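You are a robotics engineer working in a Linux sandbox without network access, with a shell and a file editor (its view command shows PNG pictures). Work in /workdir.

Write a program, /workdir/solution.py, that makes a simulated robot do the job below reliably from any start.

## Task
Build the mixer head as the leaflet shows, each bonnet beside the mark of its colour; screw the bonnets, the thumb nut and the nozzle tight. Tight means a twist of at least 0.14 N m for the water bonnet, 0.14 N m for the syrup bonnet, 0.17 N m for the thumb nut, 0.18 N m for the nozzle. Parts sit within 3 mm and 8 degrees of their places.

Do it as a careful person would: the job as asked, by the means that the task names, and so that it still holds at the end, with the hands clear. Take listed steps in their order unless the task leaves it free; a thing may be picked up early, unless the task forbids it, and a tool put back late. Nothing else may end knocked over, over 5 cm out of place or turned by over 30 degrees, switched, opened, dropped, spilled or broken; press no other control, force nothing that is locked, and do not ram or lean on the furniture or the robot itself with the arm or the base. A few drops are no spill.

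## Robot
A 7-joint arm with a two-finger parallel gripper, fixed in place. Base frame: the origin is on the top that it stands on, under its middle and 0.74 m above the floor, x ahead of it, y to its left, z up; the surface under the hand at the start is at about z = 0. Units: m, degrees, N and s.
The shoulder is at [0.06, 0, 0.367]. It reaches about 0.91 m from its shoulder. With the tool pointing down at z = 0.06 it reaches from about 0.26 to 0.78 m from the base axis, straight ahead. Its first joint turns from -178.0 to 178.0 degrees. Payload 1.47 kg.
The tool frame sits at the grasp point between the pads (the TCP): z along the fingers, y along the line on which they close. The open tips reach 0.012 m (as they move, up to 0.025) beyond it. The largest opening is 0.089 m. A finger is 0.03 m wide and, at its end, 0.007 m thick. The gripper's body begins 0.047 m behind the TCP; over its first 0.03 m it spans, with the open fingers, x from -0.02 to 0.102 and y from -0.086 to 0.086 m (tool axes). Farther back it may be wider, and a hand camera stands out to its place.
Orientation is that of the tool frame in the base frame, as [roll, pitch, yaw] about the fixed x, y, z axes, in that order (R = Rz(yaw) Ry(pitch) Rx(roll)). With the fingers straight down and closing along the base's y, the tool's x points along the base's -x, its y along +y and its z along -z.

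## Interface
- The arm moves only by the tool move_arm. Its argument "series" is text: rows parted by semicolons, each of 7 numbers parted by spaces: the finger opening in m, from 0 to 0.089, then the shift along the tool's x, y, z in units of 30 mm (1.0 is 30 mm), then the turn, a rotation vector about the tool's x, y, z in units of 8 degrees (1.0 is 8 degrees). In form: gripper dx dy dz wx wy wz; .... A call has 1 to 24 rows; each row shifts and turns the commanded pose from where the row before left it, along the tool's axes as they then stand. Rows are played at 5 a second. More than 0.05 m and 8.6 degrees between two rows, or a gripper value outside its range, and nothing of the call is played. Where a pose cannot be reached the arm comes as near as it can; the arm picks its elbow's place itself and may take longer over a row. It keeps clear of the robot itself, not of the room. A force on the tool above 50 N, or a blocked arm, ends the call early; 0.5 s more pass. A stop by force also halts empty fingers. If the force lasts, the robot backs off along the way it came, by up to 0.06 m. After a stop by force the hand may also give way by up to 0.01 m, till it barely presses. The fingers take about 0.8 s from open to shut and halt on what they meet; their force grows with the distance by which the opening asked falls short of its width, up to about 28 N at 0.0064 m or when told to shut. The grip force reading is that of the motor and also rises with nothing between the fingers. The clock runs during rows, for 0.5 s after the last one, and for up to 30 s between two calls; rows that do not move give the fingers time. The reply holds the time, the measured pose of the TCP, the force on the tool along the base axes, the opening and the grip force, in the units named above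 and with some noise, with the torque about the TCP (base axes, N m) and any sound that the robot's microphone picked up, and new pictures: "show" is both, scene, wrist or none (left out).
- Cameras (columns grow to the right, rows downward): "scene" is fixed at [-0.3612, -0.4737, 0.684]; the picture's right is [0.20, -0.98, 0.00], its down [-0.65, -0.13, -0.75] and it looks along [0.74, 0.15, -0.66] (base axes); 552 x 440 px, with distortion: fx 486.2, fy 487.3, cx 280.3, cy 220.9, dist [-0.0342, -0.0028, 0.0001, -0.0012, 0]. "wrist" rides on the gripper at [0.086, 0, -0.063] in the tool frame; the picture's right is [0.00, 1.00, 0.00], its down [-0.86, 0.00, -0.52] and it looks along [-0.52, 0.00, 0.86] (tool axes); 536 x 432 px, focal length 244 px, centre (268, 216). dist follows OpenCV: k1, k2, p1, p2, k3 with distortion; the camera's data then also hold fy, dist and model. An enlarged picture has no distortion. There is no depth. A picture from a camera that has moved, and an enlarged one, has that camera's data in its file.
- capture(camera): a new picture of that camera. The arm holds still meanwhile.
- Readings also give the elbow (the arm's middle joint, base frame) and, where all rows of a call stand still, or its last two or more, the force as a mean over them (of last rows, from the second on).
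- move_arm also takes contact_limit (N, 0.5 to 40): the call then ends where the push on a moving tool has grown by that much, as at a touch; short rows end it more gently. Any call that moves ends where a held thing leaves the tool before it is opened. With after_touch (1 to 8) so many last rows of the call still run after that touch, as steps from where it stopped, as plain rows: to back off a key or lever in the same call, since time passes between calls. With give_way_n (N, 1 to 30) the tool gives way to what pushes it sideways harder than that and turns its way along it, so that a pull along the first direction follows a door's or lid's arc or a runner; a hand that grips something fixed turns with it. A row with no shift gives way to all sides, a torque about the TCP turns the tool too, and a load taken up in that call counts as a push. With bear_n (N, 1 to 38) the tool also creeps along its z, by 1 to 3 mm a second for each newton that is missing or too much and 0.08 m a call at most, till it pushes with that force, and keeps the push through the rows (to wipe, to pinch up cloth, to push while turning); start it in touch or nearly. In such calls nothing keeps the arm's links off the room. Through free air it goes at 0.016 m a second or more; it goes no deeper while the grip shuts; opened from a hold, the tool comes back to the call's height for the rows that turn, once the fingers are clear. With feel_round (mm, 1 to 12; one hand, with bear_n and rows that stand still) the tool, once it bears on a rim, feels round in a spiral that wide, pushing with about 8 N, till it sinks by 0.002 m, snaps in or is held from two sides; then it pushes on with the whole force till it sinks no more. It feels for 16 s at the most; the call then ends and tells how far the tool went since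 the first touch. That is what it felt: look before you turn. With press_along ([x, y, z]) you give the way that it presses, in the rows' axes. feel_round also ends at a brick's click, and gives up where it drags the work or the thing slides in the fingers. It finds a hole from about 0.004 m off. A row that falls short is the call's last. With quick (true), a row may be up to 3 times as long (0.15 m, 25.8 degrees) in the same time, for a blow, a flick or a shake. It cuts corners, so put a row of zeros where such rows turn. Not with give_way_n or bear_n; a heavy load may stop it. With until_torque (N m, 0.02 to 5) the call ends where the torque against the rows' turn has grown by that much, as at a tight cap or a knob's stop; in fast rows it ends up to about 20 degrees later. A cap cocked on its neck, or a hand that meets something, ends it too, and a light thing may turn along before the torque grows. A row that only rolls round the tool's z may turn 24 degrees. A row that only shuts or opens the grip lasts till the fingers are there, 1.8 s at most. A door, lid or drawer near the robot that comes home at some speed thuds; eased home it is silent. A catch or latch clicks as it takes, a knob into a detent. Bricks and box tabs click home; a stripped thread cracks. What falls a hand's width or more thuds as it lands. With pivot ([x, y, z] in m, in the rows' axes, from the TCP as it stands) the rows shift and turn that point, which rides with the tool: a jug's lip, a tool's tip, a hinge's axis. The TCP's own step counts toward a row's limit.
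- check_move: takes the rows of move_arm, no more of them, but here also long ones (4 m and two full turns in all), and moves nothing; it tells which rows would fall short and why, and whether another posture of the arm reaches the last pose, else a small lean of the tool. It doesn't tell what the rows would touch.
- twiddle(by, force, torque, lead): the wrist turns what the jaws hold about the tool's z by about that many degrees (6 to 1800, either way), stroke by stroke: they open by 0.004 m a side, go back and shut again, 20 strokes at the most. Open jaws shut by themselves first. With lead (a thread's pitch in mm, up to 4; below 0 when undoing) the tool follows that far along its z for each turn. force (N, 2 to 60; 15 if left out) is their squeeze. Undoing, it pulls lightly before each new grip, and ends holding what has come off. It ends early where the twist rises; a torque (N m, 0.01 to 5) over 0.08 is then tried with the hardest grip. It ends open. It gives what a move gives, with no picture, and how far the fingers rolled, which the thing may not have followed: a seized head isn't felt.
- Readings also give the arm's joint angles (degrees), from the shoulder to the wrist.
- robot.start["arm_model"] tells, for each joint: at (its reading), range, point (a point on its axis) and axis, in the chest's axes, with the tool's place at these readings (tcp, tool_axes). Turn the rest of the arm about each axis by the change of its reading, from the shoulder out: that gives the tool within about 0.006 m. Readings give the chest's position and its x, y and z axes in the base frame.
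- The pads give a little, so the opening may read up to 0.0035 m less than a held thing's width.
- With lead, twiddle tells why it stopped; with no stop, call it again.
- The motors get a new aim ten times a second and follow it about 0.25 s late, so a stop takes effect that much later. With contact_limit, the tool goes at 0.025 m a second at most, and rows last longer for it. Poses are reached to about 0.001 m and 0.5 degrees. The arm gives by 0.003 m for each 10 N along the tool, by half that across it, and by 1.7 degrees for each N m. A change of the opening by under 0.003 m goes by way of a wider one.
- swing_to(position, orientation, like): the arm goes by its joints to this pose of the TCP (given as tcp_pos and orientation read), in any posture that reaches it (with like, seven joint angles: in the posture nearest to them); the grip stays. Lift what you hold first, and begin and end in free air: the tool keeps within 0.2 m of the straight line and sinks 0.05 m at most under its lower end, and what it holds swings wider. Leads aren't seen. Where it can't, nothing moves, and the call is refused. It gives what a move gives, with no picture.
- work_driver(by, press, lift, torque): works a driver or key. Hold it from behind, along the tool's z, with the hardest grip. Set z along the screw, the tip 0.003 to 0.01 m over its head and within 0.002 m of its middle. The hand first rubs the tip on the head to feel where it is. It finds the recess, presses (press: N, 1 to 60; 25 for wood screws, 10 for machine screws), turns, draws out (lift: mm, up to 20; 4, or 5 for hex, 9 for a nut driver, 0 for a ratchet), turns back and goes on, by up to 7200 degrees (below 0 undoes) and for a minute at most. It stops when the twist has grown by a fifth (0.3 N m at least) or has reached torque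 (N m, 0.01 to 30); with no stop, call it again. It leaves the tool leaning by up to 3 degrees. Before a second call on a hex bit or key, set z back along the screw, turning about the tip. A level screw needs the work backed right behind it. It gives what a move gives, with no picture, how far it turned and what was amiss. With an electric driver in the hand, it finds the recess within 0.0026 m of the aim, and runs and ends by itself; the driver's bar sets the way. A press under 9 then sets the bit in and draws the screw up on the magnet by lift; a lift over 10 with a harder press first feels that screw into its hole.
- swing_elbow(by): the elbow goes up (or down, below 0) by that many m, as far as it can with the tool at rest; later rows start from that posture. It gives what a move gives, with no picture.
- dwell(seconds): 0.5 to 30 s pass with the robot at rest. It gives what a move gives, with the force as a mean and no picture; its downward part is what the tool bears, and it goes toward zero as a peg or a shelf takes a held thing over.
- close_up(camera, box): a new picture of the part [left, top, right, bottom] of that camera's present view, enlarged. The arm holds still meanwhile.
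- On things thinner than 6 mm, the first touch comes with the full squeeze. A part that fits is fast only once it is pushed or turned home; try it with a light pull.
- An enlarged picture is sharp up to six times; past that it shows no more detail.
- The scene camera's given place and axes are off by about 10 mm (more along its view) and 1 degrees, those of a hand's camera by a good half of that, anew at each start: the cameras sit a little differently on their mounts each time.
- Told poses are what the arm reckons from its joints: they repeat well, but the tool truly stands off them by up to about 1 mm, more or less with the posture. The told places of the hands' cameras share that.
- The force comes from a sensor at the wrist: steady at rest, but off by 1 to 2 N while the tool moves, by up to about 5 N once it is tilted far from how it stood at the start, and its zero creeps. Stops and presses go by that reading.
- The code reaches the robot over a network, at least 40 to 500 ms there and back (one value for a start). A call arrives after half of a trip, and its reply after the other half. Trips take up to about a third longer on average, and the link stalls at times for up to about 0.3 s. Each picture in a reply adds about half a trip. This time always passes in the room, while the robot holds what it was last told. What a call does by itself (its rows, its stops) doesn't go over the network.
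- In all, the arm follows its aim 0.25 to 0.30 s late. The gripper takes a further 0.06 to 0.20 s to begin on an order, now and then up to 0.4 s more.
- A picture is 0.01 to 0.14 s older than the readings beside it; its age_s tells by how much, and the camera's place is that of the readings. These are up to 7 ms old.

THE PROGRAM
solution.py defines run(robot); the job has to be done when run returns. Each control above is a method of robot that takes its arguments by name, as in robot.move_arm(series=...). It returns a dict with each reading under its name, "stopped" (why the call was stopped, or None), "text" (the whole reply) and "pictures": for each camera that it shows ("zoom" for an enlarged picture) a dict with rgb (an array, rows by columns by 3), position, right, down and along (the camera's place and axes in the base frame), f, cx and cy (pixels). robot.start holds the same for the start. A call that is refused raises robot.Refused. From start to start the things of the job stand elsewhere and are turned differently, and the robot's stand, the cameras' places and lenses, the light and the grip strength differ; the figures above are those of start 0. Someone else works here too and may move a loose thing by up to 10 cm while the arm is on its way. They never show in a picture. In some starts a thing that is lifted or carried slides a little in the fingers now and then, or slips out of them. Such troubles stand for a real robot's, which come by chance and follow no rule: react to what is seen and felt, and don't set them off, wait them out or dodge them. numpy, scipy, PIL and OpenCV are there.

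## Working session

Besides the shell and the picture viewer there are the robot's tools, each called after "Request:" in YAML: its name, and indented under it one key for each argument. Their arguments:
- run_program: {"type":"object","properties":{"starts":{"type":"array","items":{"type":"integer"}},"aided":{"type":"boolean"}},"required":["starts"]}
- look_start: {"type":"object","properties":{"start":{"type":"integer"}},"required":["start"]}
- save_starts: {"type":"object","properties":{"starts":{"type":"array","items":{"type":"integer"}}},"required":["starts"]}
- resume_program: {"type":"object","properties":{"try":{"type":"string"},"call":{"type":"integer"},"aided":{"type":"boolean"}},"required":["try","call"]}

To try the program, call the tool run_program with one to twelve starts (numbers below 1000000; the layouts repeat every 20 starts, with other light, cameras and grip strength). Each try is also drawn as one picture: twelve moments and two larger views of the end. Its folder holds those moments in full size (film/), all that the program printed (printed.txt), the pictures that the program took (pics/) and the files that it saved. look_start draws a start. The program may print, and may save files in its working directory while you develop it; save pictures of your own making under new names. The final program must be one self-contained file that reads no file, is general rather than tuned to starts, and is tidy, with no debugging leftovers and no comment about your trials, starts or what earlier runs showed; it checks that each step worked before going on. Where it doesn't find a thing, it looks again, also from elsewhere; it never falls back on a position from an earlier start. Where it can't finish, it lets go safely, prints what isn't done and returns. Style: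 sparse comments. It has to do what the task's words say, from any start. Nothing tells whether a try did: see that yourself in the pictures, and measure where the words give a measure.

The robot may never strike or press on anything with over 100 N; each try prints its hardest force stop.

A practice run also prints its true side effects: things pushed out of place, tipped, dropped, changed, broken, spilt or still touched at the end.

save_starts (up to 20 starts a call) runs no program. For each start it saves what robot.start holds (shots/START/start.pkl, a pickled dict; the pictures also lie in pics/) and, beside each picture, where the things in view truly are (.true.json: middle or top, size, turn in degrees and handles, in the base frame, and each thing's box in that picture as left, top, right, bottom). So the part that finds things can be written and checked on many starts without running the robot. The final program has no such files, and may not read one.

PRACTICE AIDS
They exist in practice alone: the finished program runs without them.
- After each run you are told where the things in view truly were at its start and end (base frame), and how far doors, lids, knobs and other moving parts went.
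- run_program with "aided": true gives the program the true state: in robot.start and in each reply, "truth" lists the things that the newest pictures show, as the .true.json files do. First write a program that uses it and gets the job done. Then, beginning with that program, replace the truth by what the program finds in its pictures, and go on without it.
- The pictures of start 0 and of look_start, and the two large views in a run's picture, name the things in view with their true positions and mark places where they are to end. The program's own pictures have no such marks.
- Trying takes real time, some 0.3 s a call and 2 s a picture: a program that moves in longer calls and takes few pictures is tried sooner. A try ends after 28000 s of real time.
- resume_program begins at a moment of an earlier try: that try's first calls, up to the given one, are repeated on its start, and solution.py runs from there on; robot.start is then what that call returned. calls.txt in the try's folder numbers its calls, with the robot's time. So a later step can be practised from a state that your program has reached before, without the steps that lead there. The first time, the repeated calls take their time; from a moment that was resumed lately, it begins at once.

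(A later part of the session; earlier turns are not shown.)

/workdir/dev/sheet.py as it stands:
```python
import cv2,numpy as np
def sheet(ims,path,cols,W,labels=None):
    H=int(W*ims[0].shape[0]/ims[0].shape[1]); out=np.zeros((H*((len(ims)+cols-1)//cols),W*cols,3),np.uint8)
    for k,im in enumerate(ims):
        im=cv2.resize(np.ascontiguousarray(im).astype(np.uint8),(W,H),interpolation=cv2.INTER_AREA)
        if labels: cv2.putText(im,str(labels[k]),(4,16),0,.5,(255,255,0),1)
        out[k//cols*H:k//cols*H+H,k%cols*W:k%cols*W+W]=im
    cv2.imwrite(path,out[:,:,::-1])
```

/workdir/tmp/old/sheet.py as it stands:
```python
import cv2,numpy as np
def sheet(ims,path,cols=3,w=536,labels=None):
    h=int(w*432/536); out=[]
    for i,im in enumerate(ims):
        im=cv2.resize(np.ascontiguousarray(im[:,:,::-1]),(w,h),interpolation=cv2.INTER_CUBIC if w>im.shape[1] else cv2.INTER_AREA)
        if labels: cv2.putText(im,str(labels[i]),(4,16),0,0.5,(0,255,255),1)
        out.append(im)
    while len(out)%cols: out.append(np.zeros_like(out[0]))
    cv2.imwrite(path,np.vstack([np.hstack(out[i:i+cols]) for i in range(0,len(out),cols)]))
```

Request:
run_program:
  starts: [3010,3011,3012,3013,3014,3015,3016,3017,3018,3019]
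  aided: false

```text
start 3010: the program ran to its end; ended at 1404 s after 622 calls; force stops 0; side effects: none; picture: runs/029_start3010/film.png
truly, at the start (base frame, m): ceramic sleeve middle [0.438, -0.443, 0.009], turned -44.0 degrees; flow piston middle [0.419, -0.547, 0.022], turned -109.0 degrees; spring middle [0.253, -0.618, 0.01], turned -26.0 degrees; solenoid coil middle [0.371, -0.255, 0.015], turned 71.0 degrees; ceramic sleeve middle [0.479, -0.463, 0.017], turned -162.0 degrees; flow piston middle [0.22, -0.557, 0.022], turned -147.0 degrees; spring middle [0.253, -0.536, 0.01], turned 51.0 degrees; solenoid coil middle [0.064, -0.266, 0.027], turned 132.0 degrees; coil yoke middle [0.087, -0.206, 0.022], turned 132.0 degrees; nozzle seal middle [0.157, -0.295, 0.023], turned 132.0 degrees; diffuser middle [0.256, -0.261, 0.021], turned -25.0 degrees; water bonnet middle [0.58, -0.666, 0.041], turned -120.0 degrees; syrup bonnet middle [0.361, -0.654, 0.029], turned -51.0 degrees; thumb nut middle [-0.024, -0.265, 0.02], turned -138.0 degrees; nozzle middle [0.079, -0.365, 0.047], turned -138.0 degrees; nozzle parts board middle [0.071, -0.281, 0.01], turned 132.0 degrees
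truly, at the end (base frame, m): solenoid coil middle [0.31, -0.502, 0.055], turned 52.0 degrees; solenoid coil middle [0.277, -0.468, 0.055], turned -168.0 degrees; coil yoke middle [0.294, -0.485, 0.072], turned 135.0 degrees; nozzle seal middle [0.338, -0.439, 0.043], turned 166.0 degrees; diffuser middle [0.338, -0.439, 0.061], turned -26.0 degrees; water bonnet middle [0.383, -0.489, 0.069], turned -115.0 degrees; syrup bonnet middle [0.289, -0.395, 0.069], turned -46.0 degrees; thumb nut middle [0.294, -0.484, 0.082], turned -115.0 degrees; nozzle middle [0.339, -0.439, 0.08], turned -122.0 degrees; regulator parts board middle [0.56, -0.623, 0.006], turned 148.0 degrees; mixer head leaflet middle [0.03, -0.65, 0.133], turned 138.0 degrees; nozzle parts board middle [0.071, -0.281, 0.01], turned 132.0 degrees
The mixer head is built and tight.

start 3011: the program ran to its end; ended at 1310 s after 681 calls; force stops 0; side effects: none; picture: runs/029_start3011/film.png
truly, at the start (base frame, m): ceramic sleeve middle [0.779, 0.189, 0.017], turned -25.0 degrees; flow piston middle [0.532, 0.466, 0.022], turned 52.0 degrees; spring middle [0.301, 0.453, 0.01], turned -34.0 degrees; solenoid coil middle [0.307, 0.398, 0.015], turned 12.0 degrees; ceramic sleeve middle [0.349, 0.154, 0.017], turned 84.0 degrees; flow piston middle [0.55, 0.19, 0.022], turned 153.0 degrees; spring middle [0.631, 0.138, 0.01], turned 15.0 degrees; solenoid coil middle [0.285, 0.198, 0.015], turned 35.0 degrees; coil yoke middle [0.027, 0.359, 0.022], turned 163.0 degrees; nozzle seal middle [0.133, 0.319, 0.023], turned 163.0 degrees; diffuser middle [0.053, 0.47, 0.021], turned -135.0 degrees; water bonnet middle [0.608, 0.26, 0.041], turned -28.0 degrees;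 syrup bonnet middle [0.478, 0.209, 0.029], turned -161.0 degrees; thumb nut middle [0.109, 0.487, 0.008], turned -68.0 degrees; nozzle middle [0.42, 0.45, 0.035], turned -72.0 degrees; mixer head leaflet middle [0.389, -0.013, 0.133], turned -175.0 degrees
truly, at the end (base frame, m): solenoid coil middle [0.325, 0.265, 0.055], turned 173.0 degrees; solenoid coil middle [0.374, 0.265, 0.055], turned 43.0 degrees; coil yoke middle [0.35, 0.265, 0.072], turned -180.0 degrees; nozzle seal middle [0.35, 0.329, 0.043], turned 124.0 degrees; diffuser middle [0.35, 0.329, 0.061], turned -171.0 degrees; water bonnet middle [0.416, 0.325, 0.069], turned -8.0 degrees; syrup bonnet middle [0.284, 0.325, 0.069], turned -132.0 degrees; thumb nut middle [0.35, 0.265, 0.082], turned -148.0 degrees; nozzle middle [0.35, 0.329, 0.08], turned -89.0 degrees; mixer head leaflet middle [0.389, -0.013, 0.133], turned -175.0 degrees; regulator parts board middle [0.628, 0.33, 0.006], turned -178.0 degrees; nozzle parts board middle [0.052, 0.286, 0.01], turned 163.0 degrees
At the coil: the arm was stopped: the held thing left the tool; the commanded pose is now the measured one
The mixer head is built and tight.

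start 3012: the program ran to its end; ended at 1322 s after 676 calls; force stops 0; side effects: none; picture: runs/029_start3012/film.png
truly, at the start (base frame, m): ceramic sleeve middle [0.691, -0.166, 0.017], turned 38.0 degrees; flow piston middle [0.431, -0.302, 0.022], turned 105.0 degrees; spring middle [0.619, -0.123, 0.01], turned 158.0 degrees; solenoid coil middle [0.245, 0.078, 0.027], turned 150.0 degrees; ceramic sleeve middle [0.65, -0.153, 0.017], turned -72.0 degrees; flow piston middle [0.706, -0.223, 0.022], turned -100.0 degrees; spring middle [0.799, -0.252, 0.01], turned -166.0 degrees; solenoid coil middle [0.514, -0.012, 0.015], turned -55.0 degrees; coil yoke middle [0.299, 0.113, 0.022], turned 150.0 degrees; nozzle seal middle [0.394, 0.051, 0.023], turned 150.0 degrees; diffuser middle [0.28, -0.011, 0.025], turned 150.0 degrees; water bonnet middle [0.573, -0.436, 0.029], turned -129.0 degrees; syrup bonnet middle [0.532, -0.407, 0.016], turned 137.0 degrees; thumb nut middle [0.212, 0.022, 0.02], turned -120.0 degrees; nozzle middle [0.378, -0.238, 0.035], turned 20.0 degrees; mixer head leaflet middle [0.242, -0.382, 0.133], turned 142.0 degrees
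truly, at the end (base frame, m): solenoid coil middle [0.418, -0.185, 0.055], turned 102.0 degrees; solenoid coil middle [0.452, -0.219, 0.055], turned -84.0 degrees; coil yoke middle [0.435, -0.202, 0.072], turned 135.0 degrees; nozzle seal middle [0.48, -0.157, 0.043], turned 114.0 degrees; diffuser middle [0.48, -0.157, 0.061], turned 133.0 degrees; water bonnet middle [0.524, -0.206, 0.069], turned -115.0 degrees; syrup bonnet middle [0.431, -0.112, 0.069], turned 107.0 degrees; thumb nut middle [0.435, -0.202, 0.082], turned 173.0 degrees; nozzle middle [0.48, -0.156, 0.08], turned -10.0 degrees; mixer head leaflet middle [0.242, -0.382, 0.133], turned 142.0 degrees; nozzle parts board middle [0.307, 0.037, 0.01], turned 150.0 degrees; regulator parts board middle [0.668, -0.35, 0.006], turned 135.0 degrees
The mixer head is built and tight.

start 3013: the program ran to its end; ended at 1114 s after 624 calls; force stops 0; side effects: none; picture: runs/029_start3013/film.png
truly, at the start (base frame, m): ceramic sleeve middle [0.813, -0.205, 0.017], turned -144.0 degrees; flow piston middle [0.775, -0.393, 0.022], turned -29.0 degrees; spring middle [0.41, -0.207, 0.01], turned -108.0 degrees; solenoid coil middle [0.404, 0.18, 0.015], turned 47.0 degrees; ceramic sleeve middle [0.492, -0.368, 0.017], turned 145.0 degrees; flow piston middle [0.604, -0.133, 0.022], turned -175.0 degrees; spring middle [0.674, -0.085, 0.01], turned 148.0 degrees; solenoid coil middle [0.328, 0.263, 0.015], turned -145.0 degrees; coil yoke middle [0.303, 0.172, 0.022], turned 135.0 degrees; nozzle seal middle [0.378, 0.087, 0.023], turned 135.0 degrees; diffuser middle [0.253, 0.057, 0.025], turned 135.0 degrees; water bonnet middle [0.612, -0.295, 0.041], turned -162.0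 degrees; syrup bonnet middle [0.481, -0.288, 0.029], turned 46.0 degrees; thumb nut middle [0.196, 0.106, 0.02], turned -135.0 degrees; nozzle middle [0.526, 0.045, 0.035], turned 18.0 degrees; mixer head leaflet middle [0.246, -0.381, 0.133], turned 140.0 degrees
truly, at the end (base frame, m): solenoid coil middle [0.452, -0.148, 0.055], turned 5.0 degrees; solenoid coil middle [0.418, -0.114, 0.055], turned 143.0 degrees; coil yoke middle [0.435, -0.131, 0.072], turned -45.0 degrees; nozzle seal middle [0.48, -0.085, 0.043], turned 105.0 degrees; diffuser middle [0.48, -0.086, 0.061], turned 104.0 degrees; water bonnet middle [0.524, -0.135, 0.069], turned -142.0 degrees; syrup bonnet middle [0.431, -0.042, 0.069], turned 93.0 degrees; thumb nut middle [0.435, -0.131, 0.082], turned 144.0 degrees; nozzle middle [0.48, -0.085, 0.08], turned -19.0 degrees; nozzle parts board middle [0.291, 0.096, 0.01], turned 135.0 degrees; regulator parts board middle [0.682, -0.283, 0.006], turned 132.0 degrees; mixer head leaflet middle [0.246, -0.381, 0.133], turned 140.0 degrees
The mixer head is built and tight.

start 3014: the program ran to its end; ended at 1334 s after 686 calls; force stops 0; side effects: none; picture: runs/029_start3014/film.png
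truly, at the start (base frame, m): ceramic sleeve middle [0.613, 0.263, 0.017], turned -27.0 degrees; flow piston middle [0.85, 0.265, 0.022], turned 14.0 degrees; spring middle [0.689, 0.027, 0.01], turned 10.0 degrees; solenoid coil middle [0.327, 0.277, 0.015], turned 133.0 degrees; ceramic sleeve middle [0.689, 0.241, 0.017], turned -66.0 degrees; flow piston middle [0.584, 0.014, 0.022], turned 167.0 degrees; spring middle [0.755, -0.082, 0.01], turned 115.0 degrees; solenoid coil middle [0.525, -0.032, 0.015], turned 65.0 degrees; coil yoke middle [0.261, 0.117, 0.022], turned 163.0 degrees; nozzle seal middle [0.367, 0.078, 0.023], turned 163.0 degrees; diffuser middle [0.27, -0.008, 0.025], turned 163.0 degrees; water bonnet middle [0.736, -0.014, 0.016], turned -177.0 degrees; syrup bonnet middle [0.703, -0.035, 0.029], turned -171.0 degrees; thumb nut middle [0.197, 0.009, 0.02], turned -107.0 degrees; nozzle middle [0.506, 0.22, 0.035], turned -175.0 degrees; mixer head leaflet middle [0.53, -0.246, 0.133], turned 176.0 degrees
truly, at the end (base frame, m): solenoid coil middle [0.526, 0.065, 0.055], turned 99.0 degrees; solenoid coil middle [0.574, 0.064, 0.055], turned 164.0 degrees; coil yoke middle [0.55, 0.065, 0.072], turned 179.0 degrees; nozzle seal middle [0.55, 0.129, 0.043], turned 152.0 degrees; diffuser middle [0.551, 0.129, 0.061], turned 173.0 degrees; water bonnet middle [0.616, 0.125, 0.069], turned 29.0 degrees; syrup bonnet middle [0.484, 0.125, 0.069], turned -153.0 degrees; thumb nut middle [0.55, 0.065, 0.082], turned -133.0 degrees; nozzle middle [0.55, 0.129, 0.08], turned 165.0 degrees; regulator parts board middle [0.82, 0.125, 0.006], turned 180.0 degrees; nozzle parts board middle [0.286, 0.045, 0.01], turned 163.0 degrees; mixer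 head leaflet middle [0.53, -0.246, 0.133], turned 176.0 degrees
At the coil: the arm was stopped: stopped in row 13: the held thing left the tool; the commanded pose is now the measured one
The mixer head is built and tight.

start 3015: the program ran to its end; ended at 1197 s after 663 calls; force stops 0; side effects: none; picture: runs/029_start3015/film.png
truly, at the start (base frame, m): ceramic sleeve middle [0.338, 0.271, 0.009], turned 132.0 degrees; flow piston middle [0.563, 0.161, 0.022], turned 59.0 degrees; spring middle [0.517, 0.146, 0.01], turned -38.0 degrees; solenoid coil middle [0.735, 0.361, 0.015], turned -8.0 degrees; ceramic sleeve middle [0.142, 0.271, 0.017], turned -143.0 degrees; flow piston middle [0.276, 0.41, 0.022], turned 72.0 degrees; spring middle [0.258, -0.03, 0.01], turned 68.0 degrees; solenoid coil middle [0.612, 0.237, 0.015], turned 171.0 degrees; coil yoke middle [0.74, 0.479, 0.022], turned 45.0 degrees; nozzle seal middle [0.655, 0.403, 0.023], turned 45.0 degrees; diffuser middle [0.453, 0.484, 0.021], turned 33.0 degrees; water bonnet middle [0.32, 0.014, 0.041], turned 151.0 degrees; syrup bonnet middle [0.445, 0.08, 0.041], turned 5.0 degrees; thumb nut middle [0.584, 0.308, 0.008], turned -22.0 degrees; nozzle middle [0.376, 0.424, 0.035], turned 176.0 degrees; mixer head leaflet middle [0.298, 0.62, 0.133], turned 42.0 degrees
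truly, at the end (base frame, m): solenoid coil middle [0.451, 0.36, 0.055], turned 9.0 degrees; solenoid coil middle [0.418, 0.327, 0.055], turned -162.0 degrees; coil yoke middle [0.435, 0.343, 0.072], turned 46.0 degrees; nozzle seal middle [0.48, 0.298, 0.043], turned 72.0 degrees; diffuser middle [0.48, 0.297, 0.061], turned 14.0 degrees; water bonnet middle [0.431, 0.254, 0.069], turned -169.0 degrees; syrup bonnet middle [0.524, 0.347, 0.069], turned 22.0 degrees; thumb nut middle [0.435, 0.343, 0.082], turned 31.0 degrees; nozzle middle [0.48, 0.298, 0.08], turned 144.0 degrees; nozzle parts board middle [0.664, 0.49, 0.01], turned 45.0 degrees; regulator parts board middle [0.327, 0.098, 0.006], turned 42.0 degrees; mixer head leaflet middle [0.298, 0.62, 0.133], turned 42.0 degrees
The mixer head is built and tight.

start 3016: the program ran to its end; ended at 1353 s after 633 calls; force stops 0; side effects: none; picture: runs/029_start3016/film.png
truly, at the start (base frame, m): ceramic sleeve middle [0.371, -0.598, 0.017], turned 164.0 degrees; flow piston middle [0.283, -0.422, 0.007], turned 8.0 degrees; spring middle [0.361, -0.508, 0.01], turned -43.0 degrees; solenoid coil middle [0.227, 0.09, 0.027], turned 93.0 degrees; ceramic sleeve middle [0.122, -0.394, 0.017], turned 52.0 degrees; flow piston middle [0.371, -0.23, 0.022], turned 24.0 degrees; spring middle [0.151, -0.238, 0.01], turned 170.0 degrees; solenoid coil middle [0.412, -0.028, 0.015], turned 76.0 degrees; coil yoke middle [0.285, 0.063, 0.022], turned 93.0 degrees; nozzle seal middle [0.283, -0.05, 0.023], turned 93.0 degrees; diffuser middle [0.122, -0.337, 0.021], turned 29.0 degrees; water bonnet middle [0.133, -0.694, 0.041], turned 30.0 degrees; syrup bonnet middle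 [0.194, -0.656, 0.041], turned 136.0 degrees; thumb nut middle [0.153, -0.179, 0.008], turned 176.0 degrees; nozzle middle [0.355, -0.328, 0.035], turned -93.0 degrees; nozzle parts board middle [0.225, 0.015, 0.01], turned 93.0 degrees
truly, at the end (base frame, m): solenoid coil middle [0.215, -0.277, 0.055], turned -13.0 degrees; solenoid coil middle [0.215, -0.325, 0.055], turned 16.0 degrees; coil yoke middle [0.215, -0.301, 0.072], turned -90.0 degrees; nozzle seal middle [0.279, -0.301, 0.043], turned 45.0 degrees; diffuser middle [0.278, -0.3, 0.061], turned 52.0 degrees; water bonnet middle [0.275, -0.366, 0.069], turned 51.0 degrees; syrup bonnet middle [0.275, -0.234, 0.069], turned 170.0 degrees; thumb nut middle [0.215, -0.3, 0.082], turned 165.0 degrees; nozzle middle [0.279, -0.3, 0.08], turned -129.0 degrees; mixer head leaflet middle [-0.073, -0.416, 0.133], turned 79.0 degrees; regulator parts board middle [0.198, -0.604, 0.006], turned 100.0 degrees; nozzle parts board middle [0.225, 0.015, 0.01], turned 93.0 degrees
The mixer head is built and tight.

start 3017: the program ran to its end; ended at 1304 s after 702 calls; force stops 0; side effects: none; picture: runs/029_start3017/film.png
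truly, at the start (base frame, m): ceramic sleeve middle [0.748, 0.464, 0.017], turned 24.0 degrees; flow piston middle [0.577, 0.28, 0.007], turned 81.0 degrees; spring middle [0.43, 0.458, 0.01], turned -142.0 degrees; solenoid coil middle [0.066, 0.314, 0.027], turned 156.0 degrees; ceramic sleeve middle [0.526, 0.402, 0.017], turned 120.0 degrees; flow piston middle [0.588, 0.471, 0.022], turned 83.0 degrees; spring middle [0.618, 0.407, 0.01], turned -133.0 degrees; solenoid coil middle [0.25, 0.485, 0.015], turned 134.0 degrees; coil yoke middle [0.117, 0.354, 0.022], turned 156.0 degrees; nozzle seal middle [0.217, 0.302, 0.023], turned 156.0 degrees; diffuser middle [0.349, 0.142, 0.021], turned -12.0 degrees; water bonnet middle [0.7, 0.162, 0.041], turned 154.0 degrees; syrup bonnet middle [0.591, 0.232, 0.017], turned 93.0 degrees; thumb nut middle [0.355, 0.452, 0.008], turned -91.0 degrees; nozzle middle [0.495, 0.17, 0.035], turned -33.0 degrees; nozzle parts board middle [0.133, 0.279, 0.01], turned 156.0 degrees
truly, at the end (base frame, m): solenoid coil middle [0.427, 0.265, 0.055], turned 82.0 degrees; solenoid coil middle [0.474, 0.265, 0.055], turned 89.0 degrees; coil yoke middle [0.45, 0.265, 0.072], turned 0.0 degrees; nozzle seal middle [0.451, 0.329, 0.043], turned 136.0 degrees; diffuser middle [0.45, 0.329, 0.061], turned 12.0 degrees; water bonnet middle [0.516, 0.325, 0.069], turned 176.0 degrees; syrup bonnet middle [0.384, 0.325, 0.069], turned 172.0 degrees; thumb nut middle [0.45, 0.265, 0.082], turned -157.0 degrees; nozzle middle [0.45, 0.329, 0.08], turned -22.0 degrees; mixer head leaflet middle [0.425, -0.013, 0.133], turned 175.0 degrees; regulator parts board middle [0.737, 0.263, 0.006], turned -175.0 degrees; nozzle parts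 board middle [0.133, 0.279, 0.01], turned 156.0 degrees
At the spring: the arm was stopped: the held thing left the tool; the commanded pose is now the measured one
The mixer head is built and tight.

start 3018: the program ran to its end; ended at 1203 s after 668 calls; force stops 0; side effects: none; picture: runs/029_start3018/film.png
truly, at the start (base frame, m): ceramic sleeve middle [0.628, 0.33, 0.017], turned -88.0 degrees; flow piston middle [0.512, 0.345, 0.008], turned 4.0 degrees; spring middle [0.462, 0.148, 0.01], turned -119.0 degrees; solenoid coil middle [0.246, 0.421, 0.015], turned 94.0 degrees; ceramic sleeve middle [0.572, 0.361, 0.017], turned -64.0 degrees; flow piston middle [0.577, 0.396, 0.022], turned -83.0 degrees; spring middle [0.68, 0.125, 0.01], turned 116.0 degrees; solenoid coil middle [0.252, 0.195, 0.027], turned -177.0 degrees; coil yoke middle [0.219, 0.25, 0.022], turned -177.0 degrees; nozzle seal middle [0.332, 0.25, 0.023], turned -177.0 degrees; diffuser middle [0.544, 0.123, 0.021], turned -139.0 degrees; water bonnet middle [0.885, 0.206, 0.041], turned -106.0 degrees; syrup bonnet middle [0.731, 0.213, 0.041], turned 68.0 degrees; thumb nut middle [0.331, 0.415, 0.008], turned 113.0 degrees; nozzle middle [0.633, 0.21, 0.035], turned 171.0 degrees; nozzle parts board middle [0.267, 0.191, 0.01], turned -177.0 degrees
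truly, at the end (base frame, m): solenoid coil middle [0.477, 0.215, 0.055], turned 65.0 degrees; solenoid coil middle [0.525, 0.215, 0.055], turned 161.0 degrees; coil yoke middle [0.5, 0.215, 0.072], turned 180.0 degrees; nozzle seal middle [0.501, 0.279, 0.043], turned 154.0 degrees; diffuser middle [0.5, 0.279, 0.061], turned -117.0 degrees; water bonnet middle [0.566, 0.275, 0.069], turned -84.0 degrees; syrup bonnet middle [0.434, 0.275, 0.069], turned 86.0 degrees; thumb nut middle [0.5, 0.215, 0.082], turned 61.0 degrees; nozzle middle [0.5, 0.279, 0.08], turned 160.0 degrees; nozzle parts board middle [0.267, 0.191, 0.01], turned -177.0 degrees; mixer head leaflet middle [0.454, -0.062, 0.133], turned 174.0 degrees; regulator parts board middle [0.806, 0.276, 0.006], turned 175.0 degrees
The mixer head is built and tight.

start 3019: the program ran to its end; ended at 1270 s after 700 calls; force stops 0; side effects: none; picture: runs/029_start3019/film.png
truly, at the start (base frame, m): ceramic sleeve middle [0.674, -0.033, 0.017], turned 76.0 degrees; flow piston middle [0.592, 0.193, 0.022], turned 128.0 degrees; spring middle [0.665, 0.075, 0.007], turned 21.0 degrees; solenoid coil middle [0.237, 0.079, 0.027], turned -179.0 degrees; ceramic sleeve middle [0.665, 0.234, 0.017], turned 145.0 degrees; flow piston middle [0.585, -0.027, 0.022], turned 145.0 degrees; spring middle [0.498, 0.259, 0.01], turned 146.0 degrees; solenoid coil middle [0.435, 0.26, 0.015], turned -109.0 degrees; coil yoke middle [0.265, 0.137, 0.022], turned -179.0 degrees; nozzle seal middle [0.378, 0.133, 0.023], turned -179.0 degrees; diffuser middle [0.525, -0.02, 0.021], turned -80.0 degrees; water bonnet middle [0.811, 0.252, 0.029], turned 161.0 degrees; syrup bonnet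 middle [0.763, 0.086, 0.041], turned -176.0 degrees; thumb nut middle [0.262, 0.27, 0.008], turned 169.0 degrees; nozzle middle [0.381, 0.028, 0.047], turned -89.0 degrees; mixer head leaflet middle [0.527, -0.207, 0.133], turned 176.0 degrees
truly, at the end (base frame, m): solenoid coil middle [0.526, 0.065, 0.055], turned 178.0 degrees; solenoid coil middle [0.574, 0.065, 0.055], turned -125.0 degrees; coil yoke middle [0.55, 0.065, 0.072], turned 180.0 degrees; nozzle seal middle [0.549, 0.128, 0.043], turned 156.0 degrees; diffuser middle [0.55, 0.129, 0.061], turned -60.0 degrees; water bonnet middle [0.616, 0.125, 0.069], turned -78.0 degrees; syrup bonnet middle [0.484, 0.125, 0.069], turned -170.0 degrees; thumb nut middle [0.55, 0.065, 0.082], turned 95.0 degrees; nozzle middle [0.55, 0.129, 0.08], turned -97.0 degrees; mixer head leaflet middle [0.527, -0.207, 0.133], turned 176.0 degrees; nozzle parts board middle [0.312, 0.076, 0.01], turned -179.0 degrees; regulator parts board middle [0.82, 0.125, 0.006], turned -180.0 degrees
At the coil: the arm was stopped: the held thing left the tool; the commanded pose is now the measured one
At the coil: the arm was stopped: stopped in row 9: the held thing left the tool; the commanded pose is now the measured one
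The mixer head is built and tight.
```

```bash
cd /workdir; cmp solution.py tmp/final_029.py && echo same; ls runs/029_start3017 runs/029_start3017/film; ls runs/029_start3017/pics | wc -l; grep -n -i "left the tool" runs/029_start301*/calls.txt | cut -c1-220; head -5 runs/029_start3017/calls.txt | cut -c1-200; cat dev/bynum.py
```

```text
same
runs/029_start3017:
calls.txt
film
film.png
pics
printed.txt
solution.py

runs/029_start3017/film:
00_0s.png
01_67s.png
02_103s.png
03_150s.png
04_212s.png
05_297s.png
06_460s.png
07_640s.png
08_842s.png
09_994s.png
10_1164s.png
11_1304s.png
328
1 2.2 s swing_to
2 2.4 s close_up
3 5.2 s swing_to
4 5.4 s close_up
5 7.9 s swing_to
"""sheet.py RUN_startS i-j ... : pictures by file number"""
import sys,glob,cv2,numpy as np,os
d='/workdir/runs/'+sys.argv[1]+'/pics/'
files=sorted(glob.glob(d+'*.png'),key=lambda f:int(os.path.basename(f).split('_')[0]))
num=[int(os.path.basename(f).split('_')[0]) for f in files]
sel=[]
for a in sys.argv[2:]:
    x,y=(map(int,a.split('-')) if '-' in a else (int(a),int(a)))
    sel+=[(n,f) for n,f in zip(num,files) if x<=n<=y]
cols=4 if len(sel)>9 else 3; W=340 if cols==4 else 430; H=int(W*.806)
out=np.zeros((H*((len(sel)+cols-1)//cols),W*cols,3),np.uint8)
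for k,(n,f) in enumerate(sel):
    im=cv2.resize(cv2.imread(f),(W,H),interpolation=cv2.INTER_AREA); cv2.putText(im,str(n),(4,18),0,.6,(0,255,255),2)
    out[k//cols*H:k//cols*H+H,k%cols*W:k%cols*W+W]=im
cv2.imwrite('/workdir/tmp/a.png',out); print([n for n,f in sel])
```

View /workdir/runs/029_start3017/film.png

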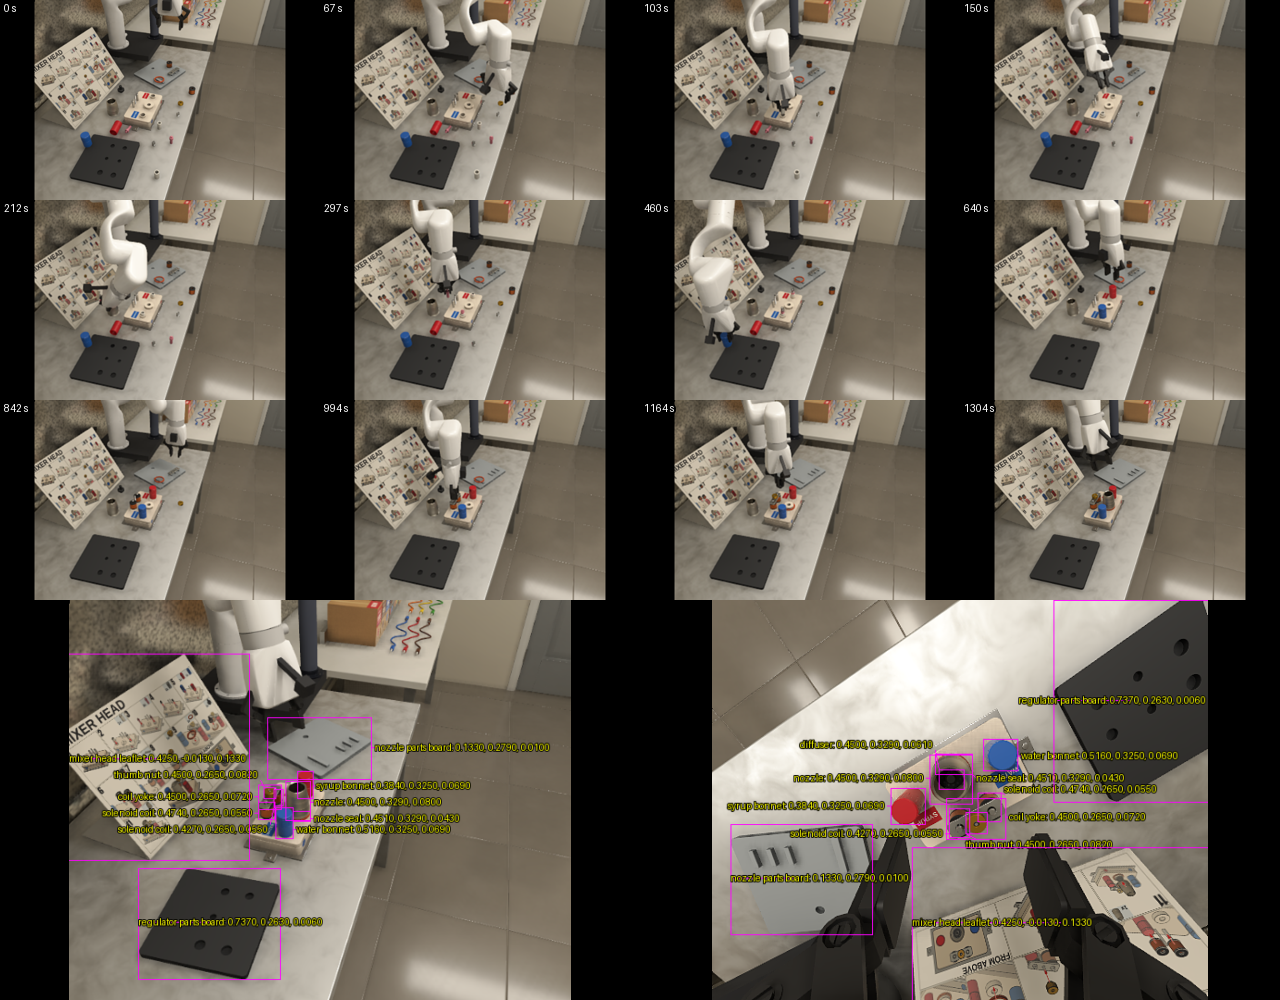

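```bash
cd /workdir; ls runs/029_start3017/pics | sed -n 1,12p; python3 - <<'E'
import glob,os,re,cv2,numpy as np
for s in range(3010,3020):
    d=f'runs/029_start{s}/'
    calls=[l.split() for l in open(d+'calls.txt')]
    first=next(int(c[0]) for c in calls if c[3]=='twiddle')
    pics=[int(c[0]) for c in calls if c[3] in('close_up','capture')]
    files=sorted(glob.glob(d+'pics/*.png'),key=lambda f:int(os.path.basename(f).split('_')[0]))
    print(s,first,len(pics),len(files),sum(p<first for p in pics),os.path.basename(files[-1]), sum(c[3]=='twiddle' for c in calls))
E
```

```text
000_scene.json
000_scene.png
000_wrist.json
000_wrist.png
002_zoom.json
002_zoom.png
005_zoom.json
005_zoom.png
007_zoom.json
007_zoom.png
010_zoom.json
010_zoom.png
3010 253 148 150 77 679_zoom.png 25
3011 286 167 169 87 737_zoom.png 24
3012 302 157 159 86 732_zoom.png 24
3013 253 146 148 75 678_zoom.png 24
3014 304 160 162 83 742_zoom.png 24
3015 295 154 156 83 716_zoom.png 24
3016 254 147 149 75 688_zoom.png 24
3017 316 162 164 90 758_zoom.png 25
3018 299 154 156 83 723_zoom.png 25
3019 287 169 171 85 755_zoom.png 24
```

```bash
cd /workdir; python3 - <<'E'
import glob,os,re,cv2,numpy as np
rows=[]
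for s in range(3010,3020):
    d=f'runs/029_start{s}/'
    calls=[l.split() for l in open(d+'calls.txt')]
    first=next(int(c[0]) for c in calls if c[3]=='twiddle')
    pics=[int(c[0]) for c in calls if c[3] in('close_up','capture')]
    files=sorted(glob.glob(d+'pics/*.png'),key=lambda f:int(os.path.basename(f).split('_')[0]))[2:]
    n=sum(p<first for p in pics)
    ims=[]
    for k in range(n-14,n-2):
        im=cv2.resize(cv2.imread(files[k]),(134,108),interpolation=cv2.INTER_AREA); cv2.putText(im,'%d:%d'%(s%100,k),(2,12),0,.4,(0,255,255),1); ims.append(im)
    rows.append(np.hstack(ims))
cv2.imwrite('tmp/a.png',np.vstack(rows))
E
```

```text
(no output)
```

View /workdir/tmp/a.png

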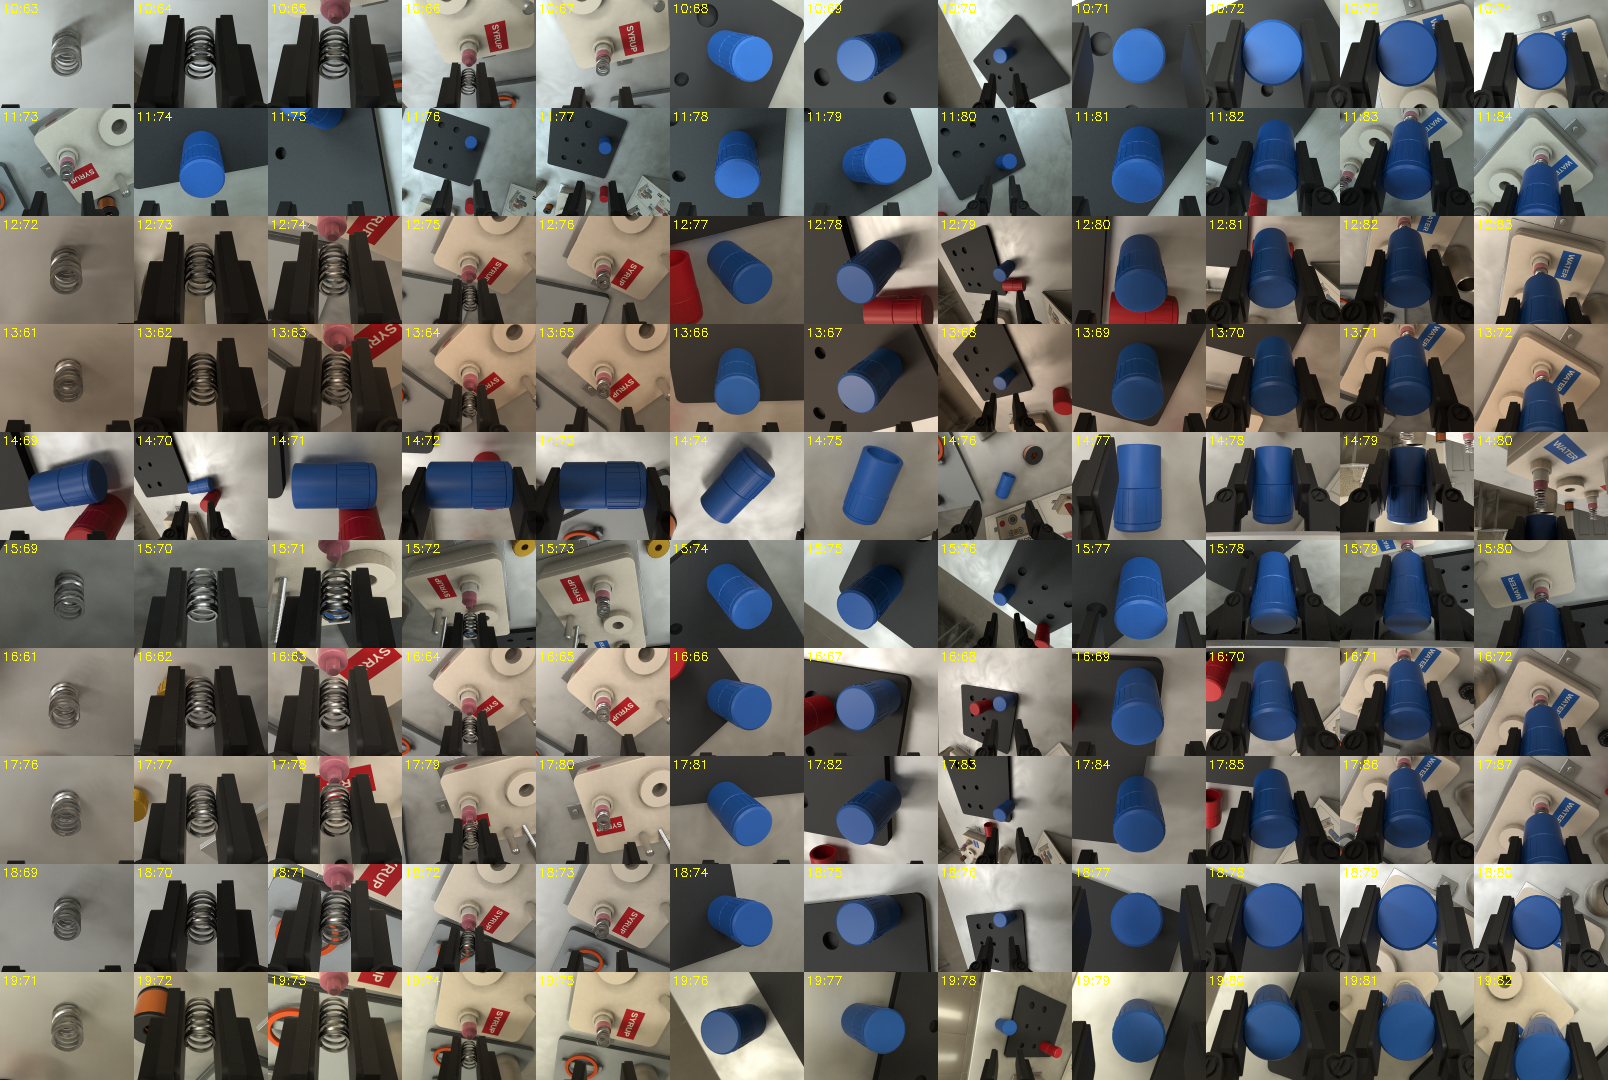

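```bash
cd /workdir; python3 - <<'E'
import glob,cv2,numpy as np
ims=[]
for s in range(3010,3020):
    f=sorted(glob.glob(f'runs/029_start{s}/film/*.png'))[-1]
    im=cv2.resize(cv2.imread(f),(400,319),interpolation=cv2.INTER_AREA); cv2.putText(im,str(s),(4,18),0,.6,(0,255,255),2); ims.append(im)
ims+=[np.zeros_like(ims[0])]*2
cv2.imwrite('tmp/a.png',np.vstack([np.hstack(ims[i:i+4]) for i in (0,4,8)]))
E
cat runs/029_start30*/printed.txt | sort | uniq -c; grep -n "#" solution.py | cut -c1-130 | head -30; grep -n -i -E "start [0-9]|run 0|trial|earlier run" solution.py | head
```

```text
      1 At the coil: the arm was stopped: stopped in row 13: the held thing left the tool; the commanded pose is now the measured one
      1 At the coil: the arm was stopped: stopped in row 9: the held thing left the tool; the commanded pose is now the measured one
      2 At the coil: the arm was stopped: the held thing left the tool; the commanded pose is now the measured one
      1 At the spring: the arm was stopped: the held thing left the tool; the commanded pose is now the measured one
     10 The mixer head is built and tight.
88:# ---------------------------------------------------------------- kinematics
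152:# ---------------------------------------------------------------- shapes of the hand and of obstacles
244:# ---------------------------------------------------------------- the arm
331:# ---------------------------------------------------------------- pictures and edge fitting
463:# ---------------------------------------------------------------- the valve body (mm; x toward SYRUP, y toward the posts)
546:# ---------------------------------------------------------------- the parts' shapes
725:# ---------------------------------------------------------------- the parts and their seats
868:# ---------------------------------------------------------------- finding things in pictures
1060:# ---------------------------------------------------------------- moving about and looking
1298:# ---------------------------------------------------------------- knowing where everything is
1553:# ---------------------------------------------------------------- choosing grips
1736:# ---------------------------------------------------------------- handling the parts
2023:# ---------------------------------------------------------------- the job
```

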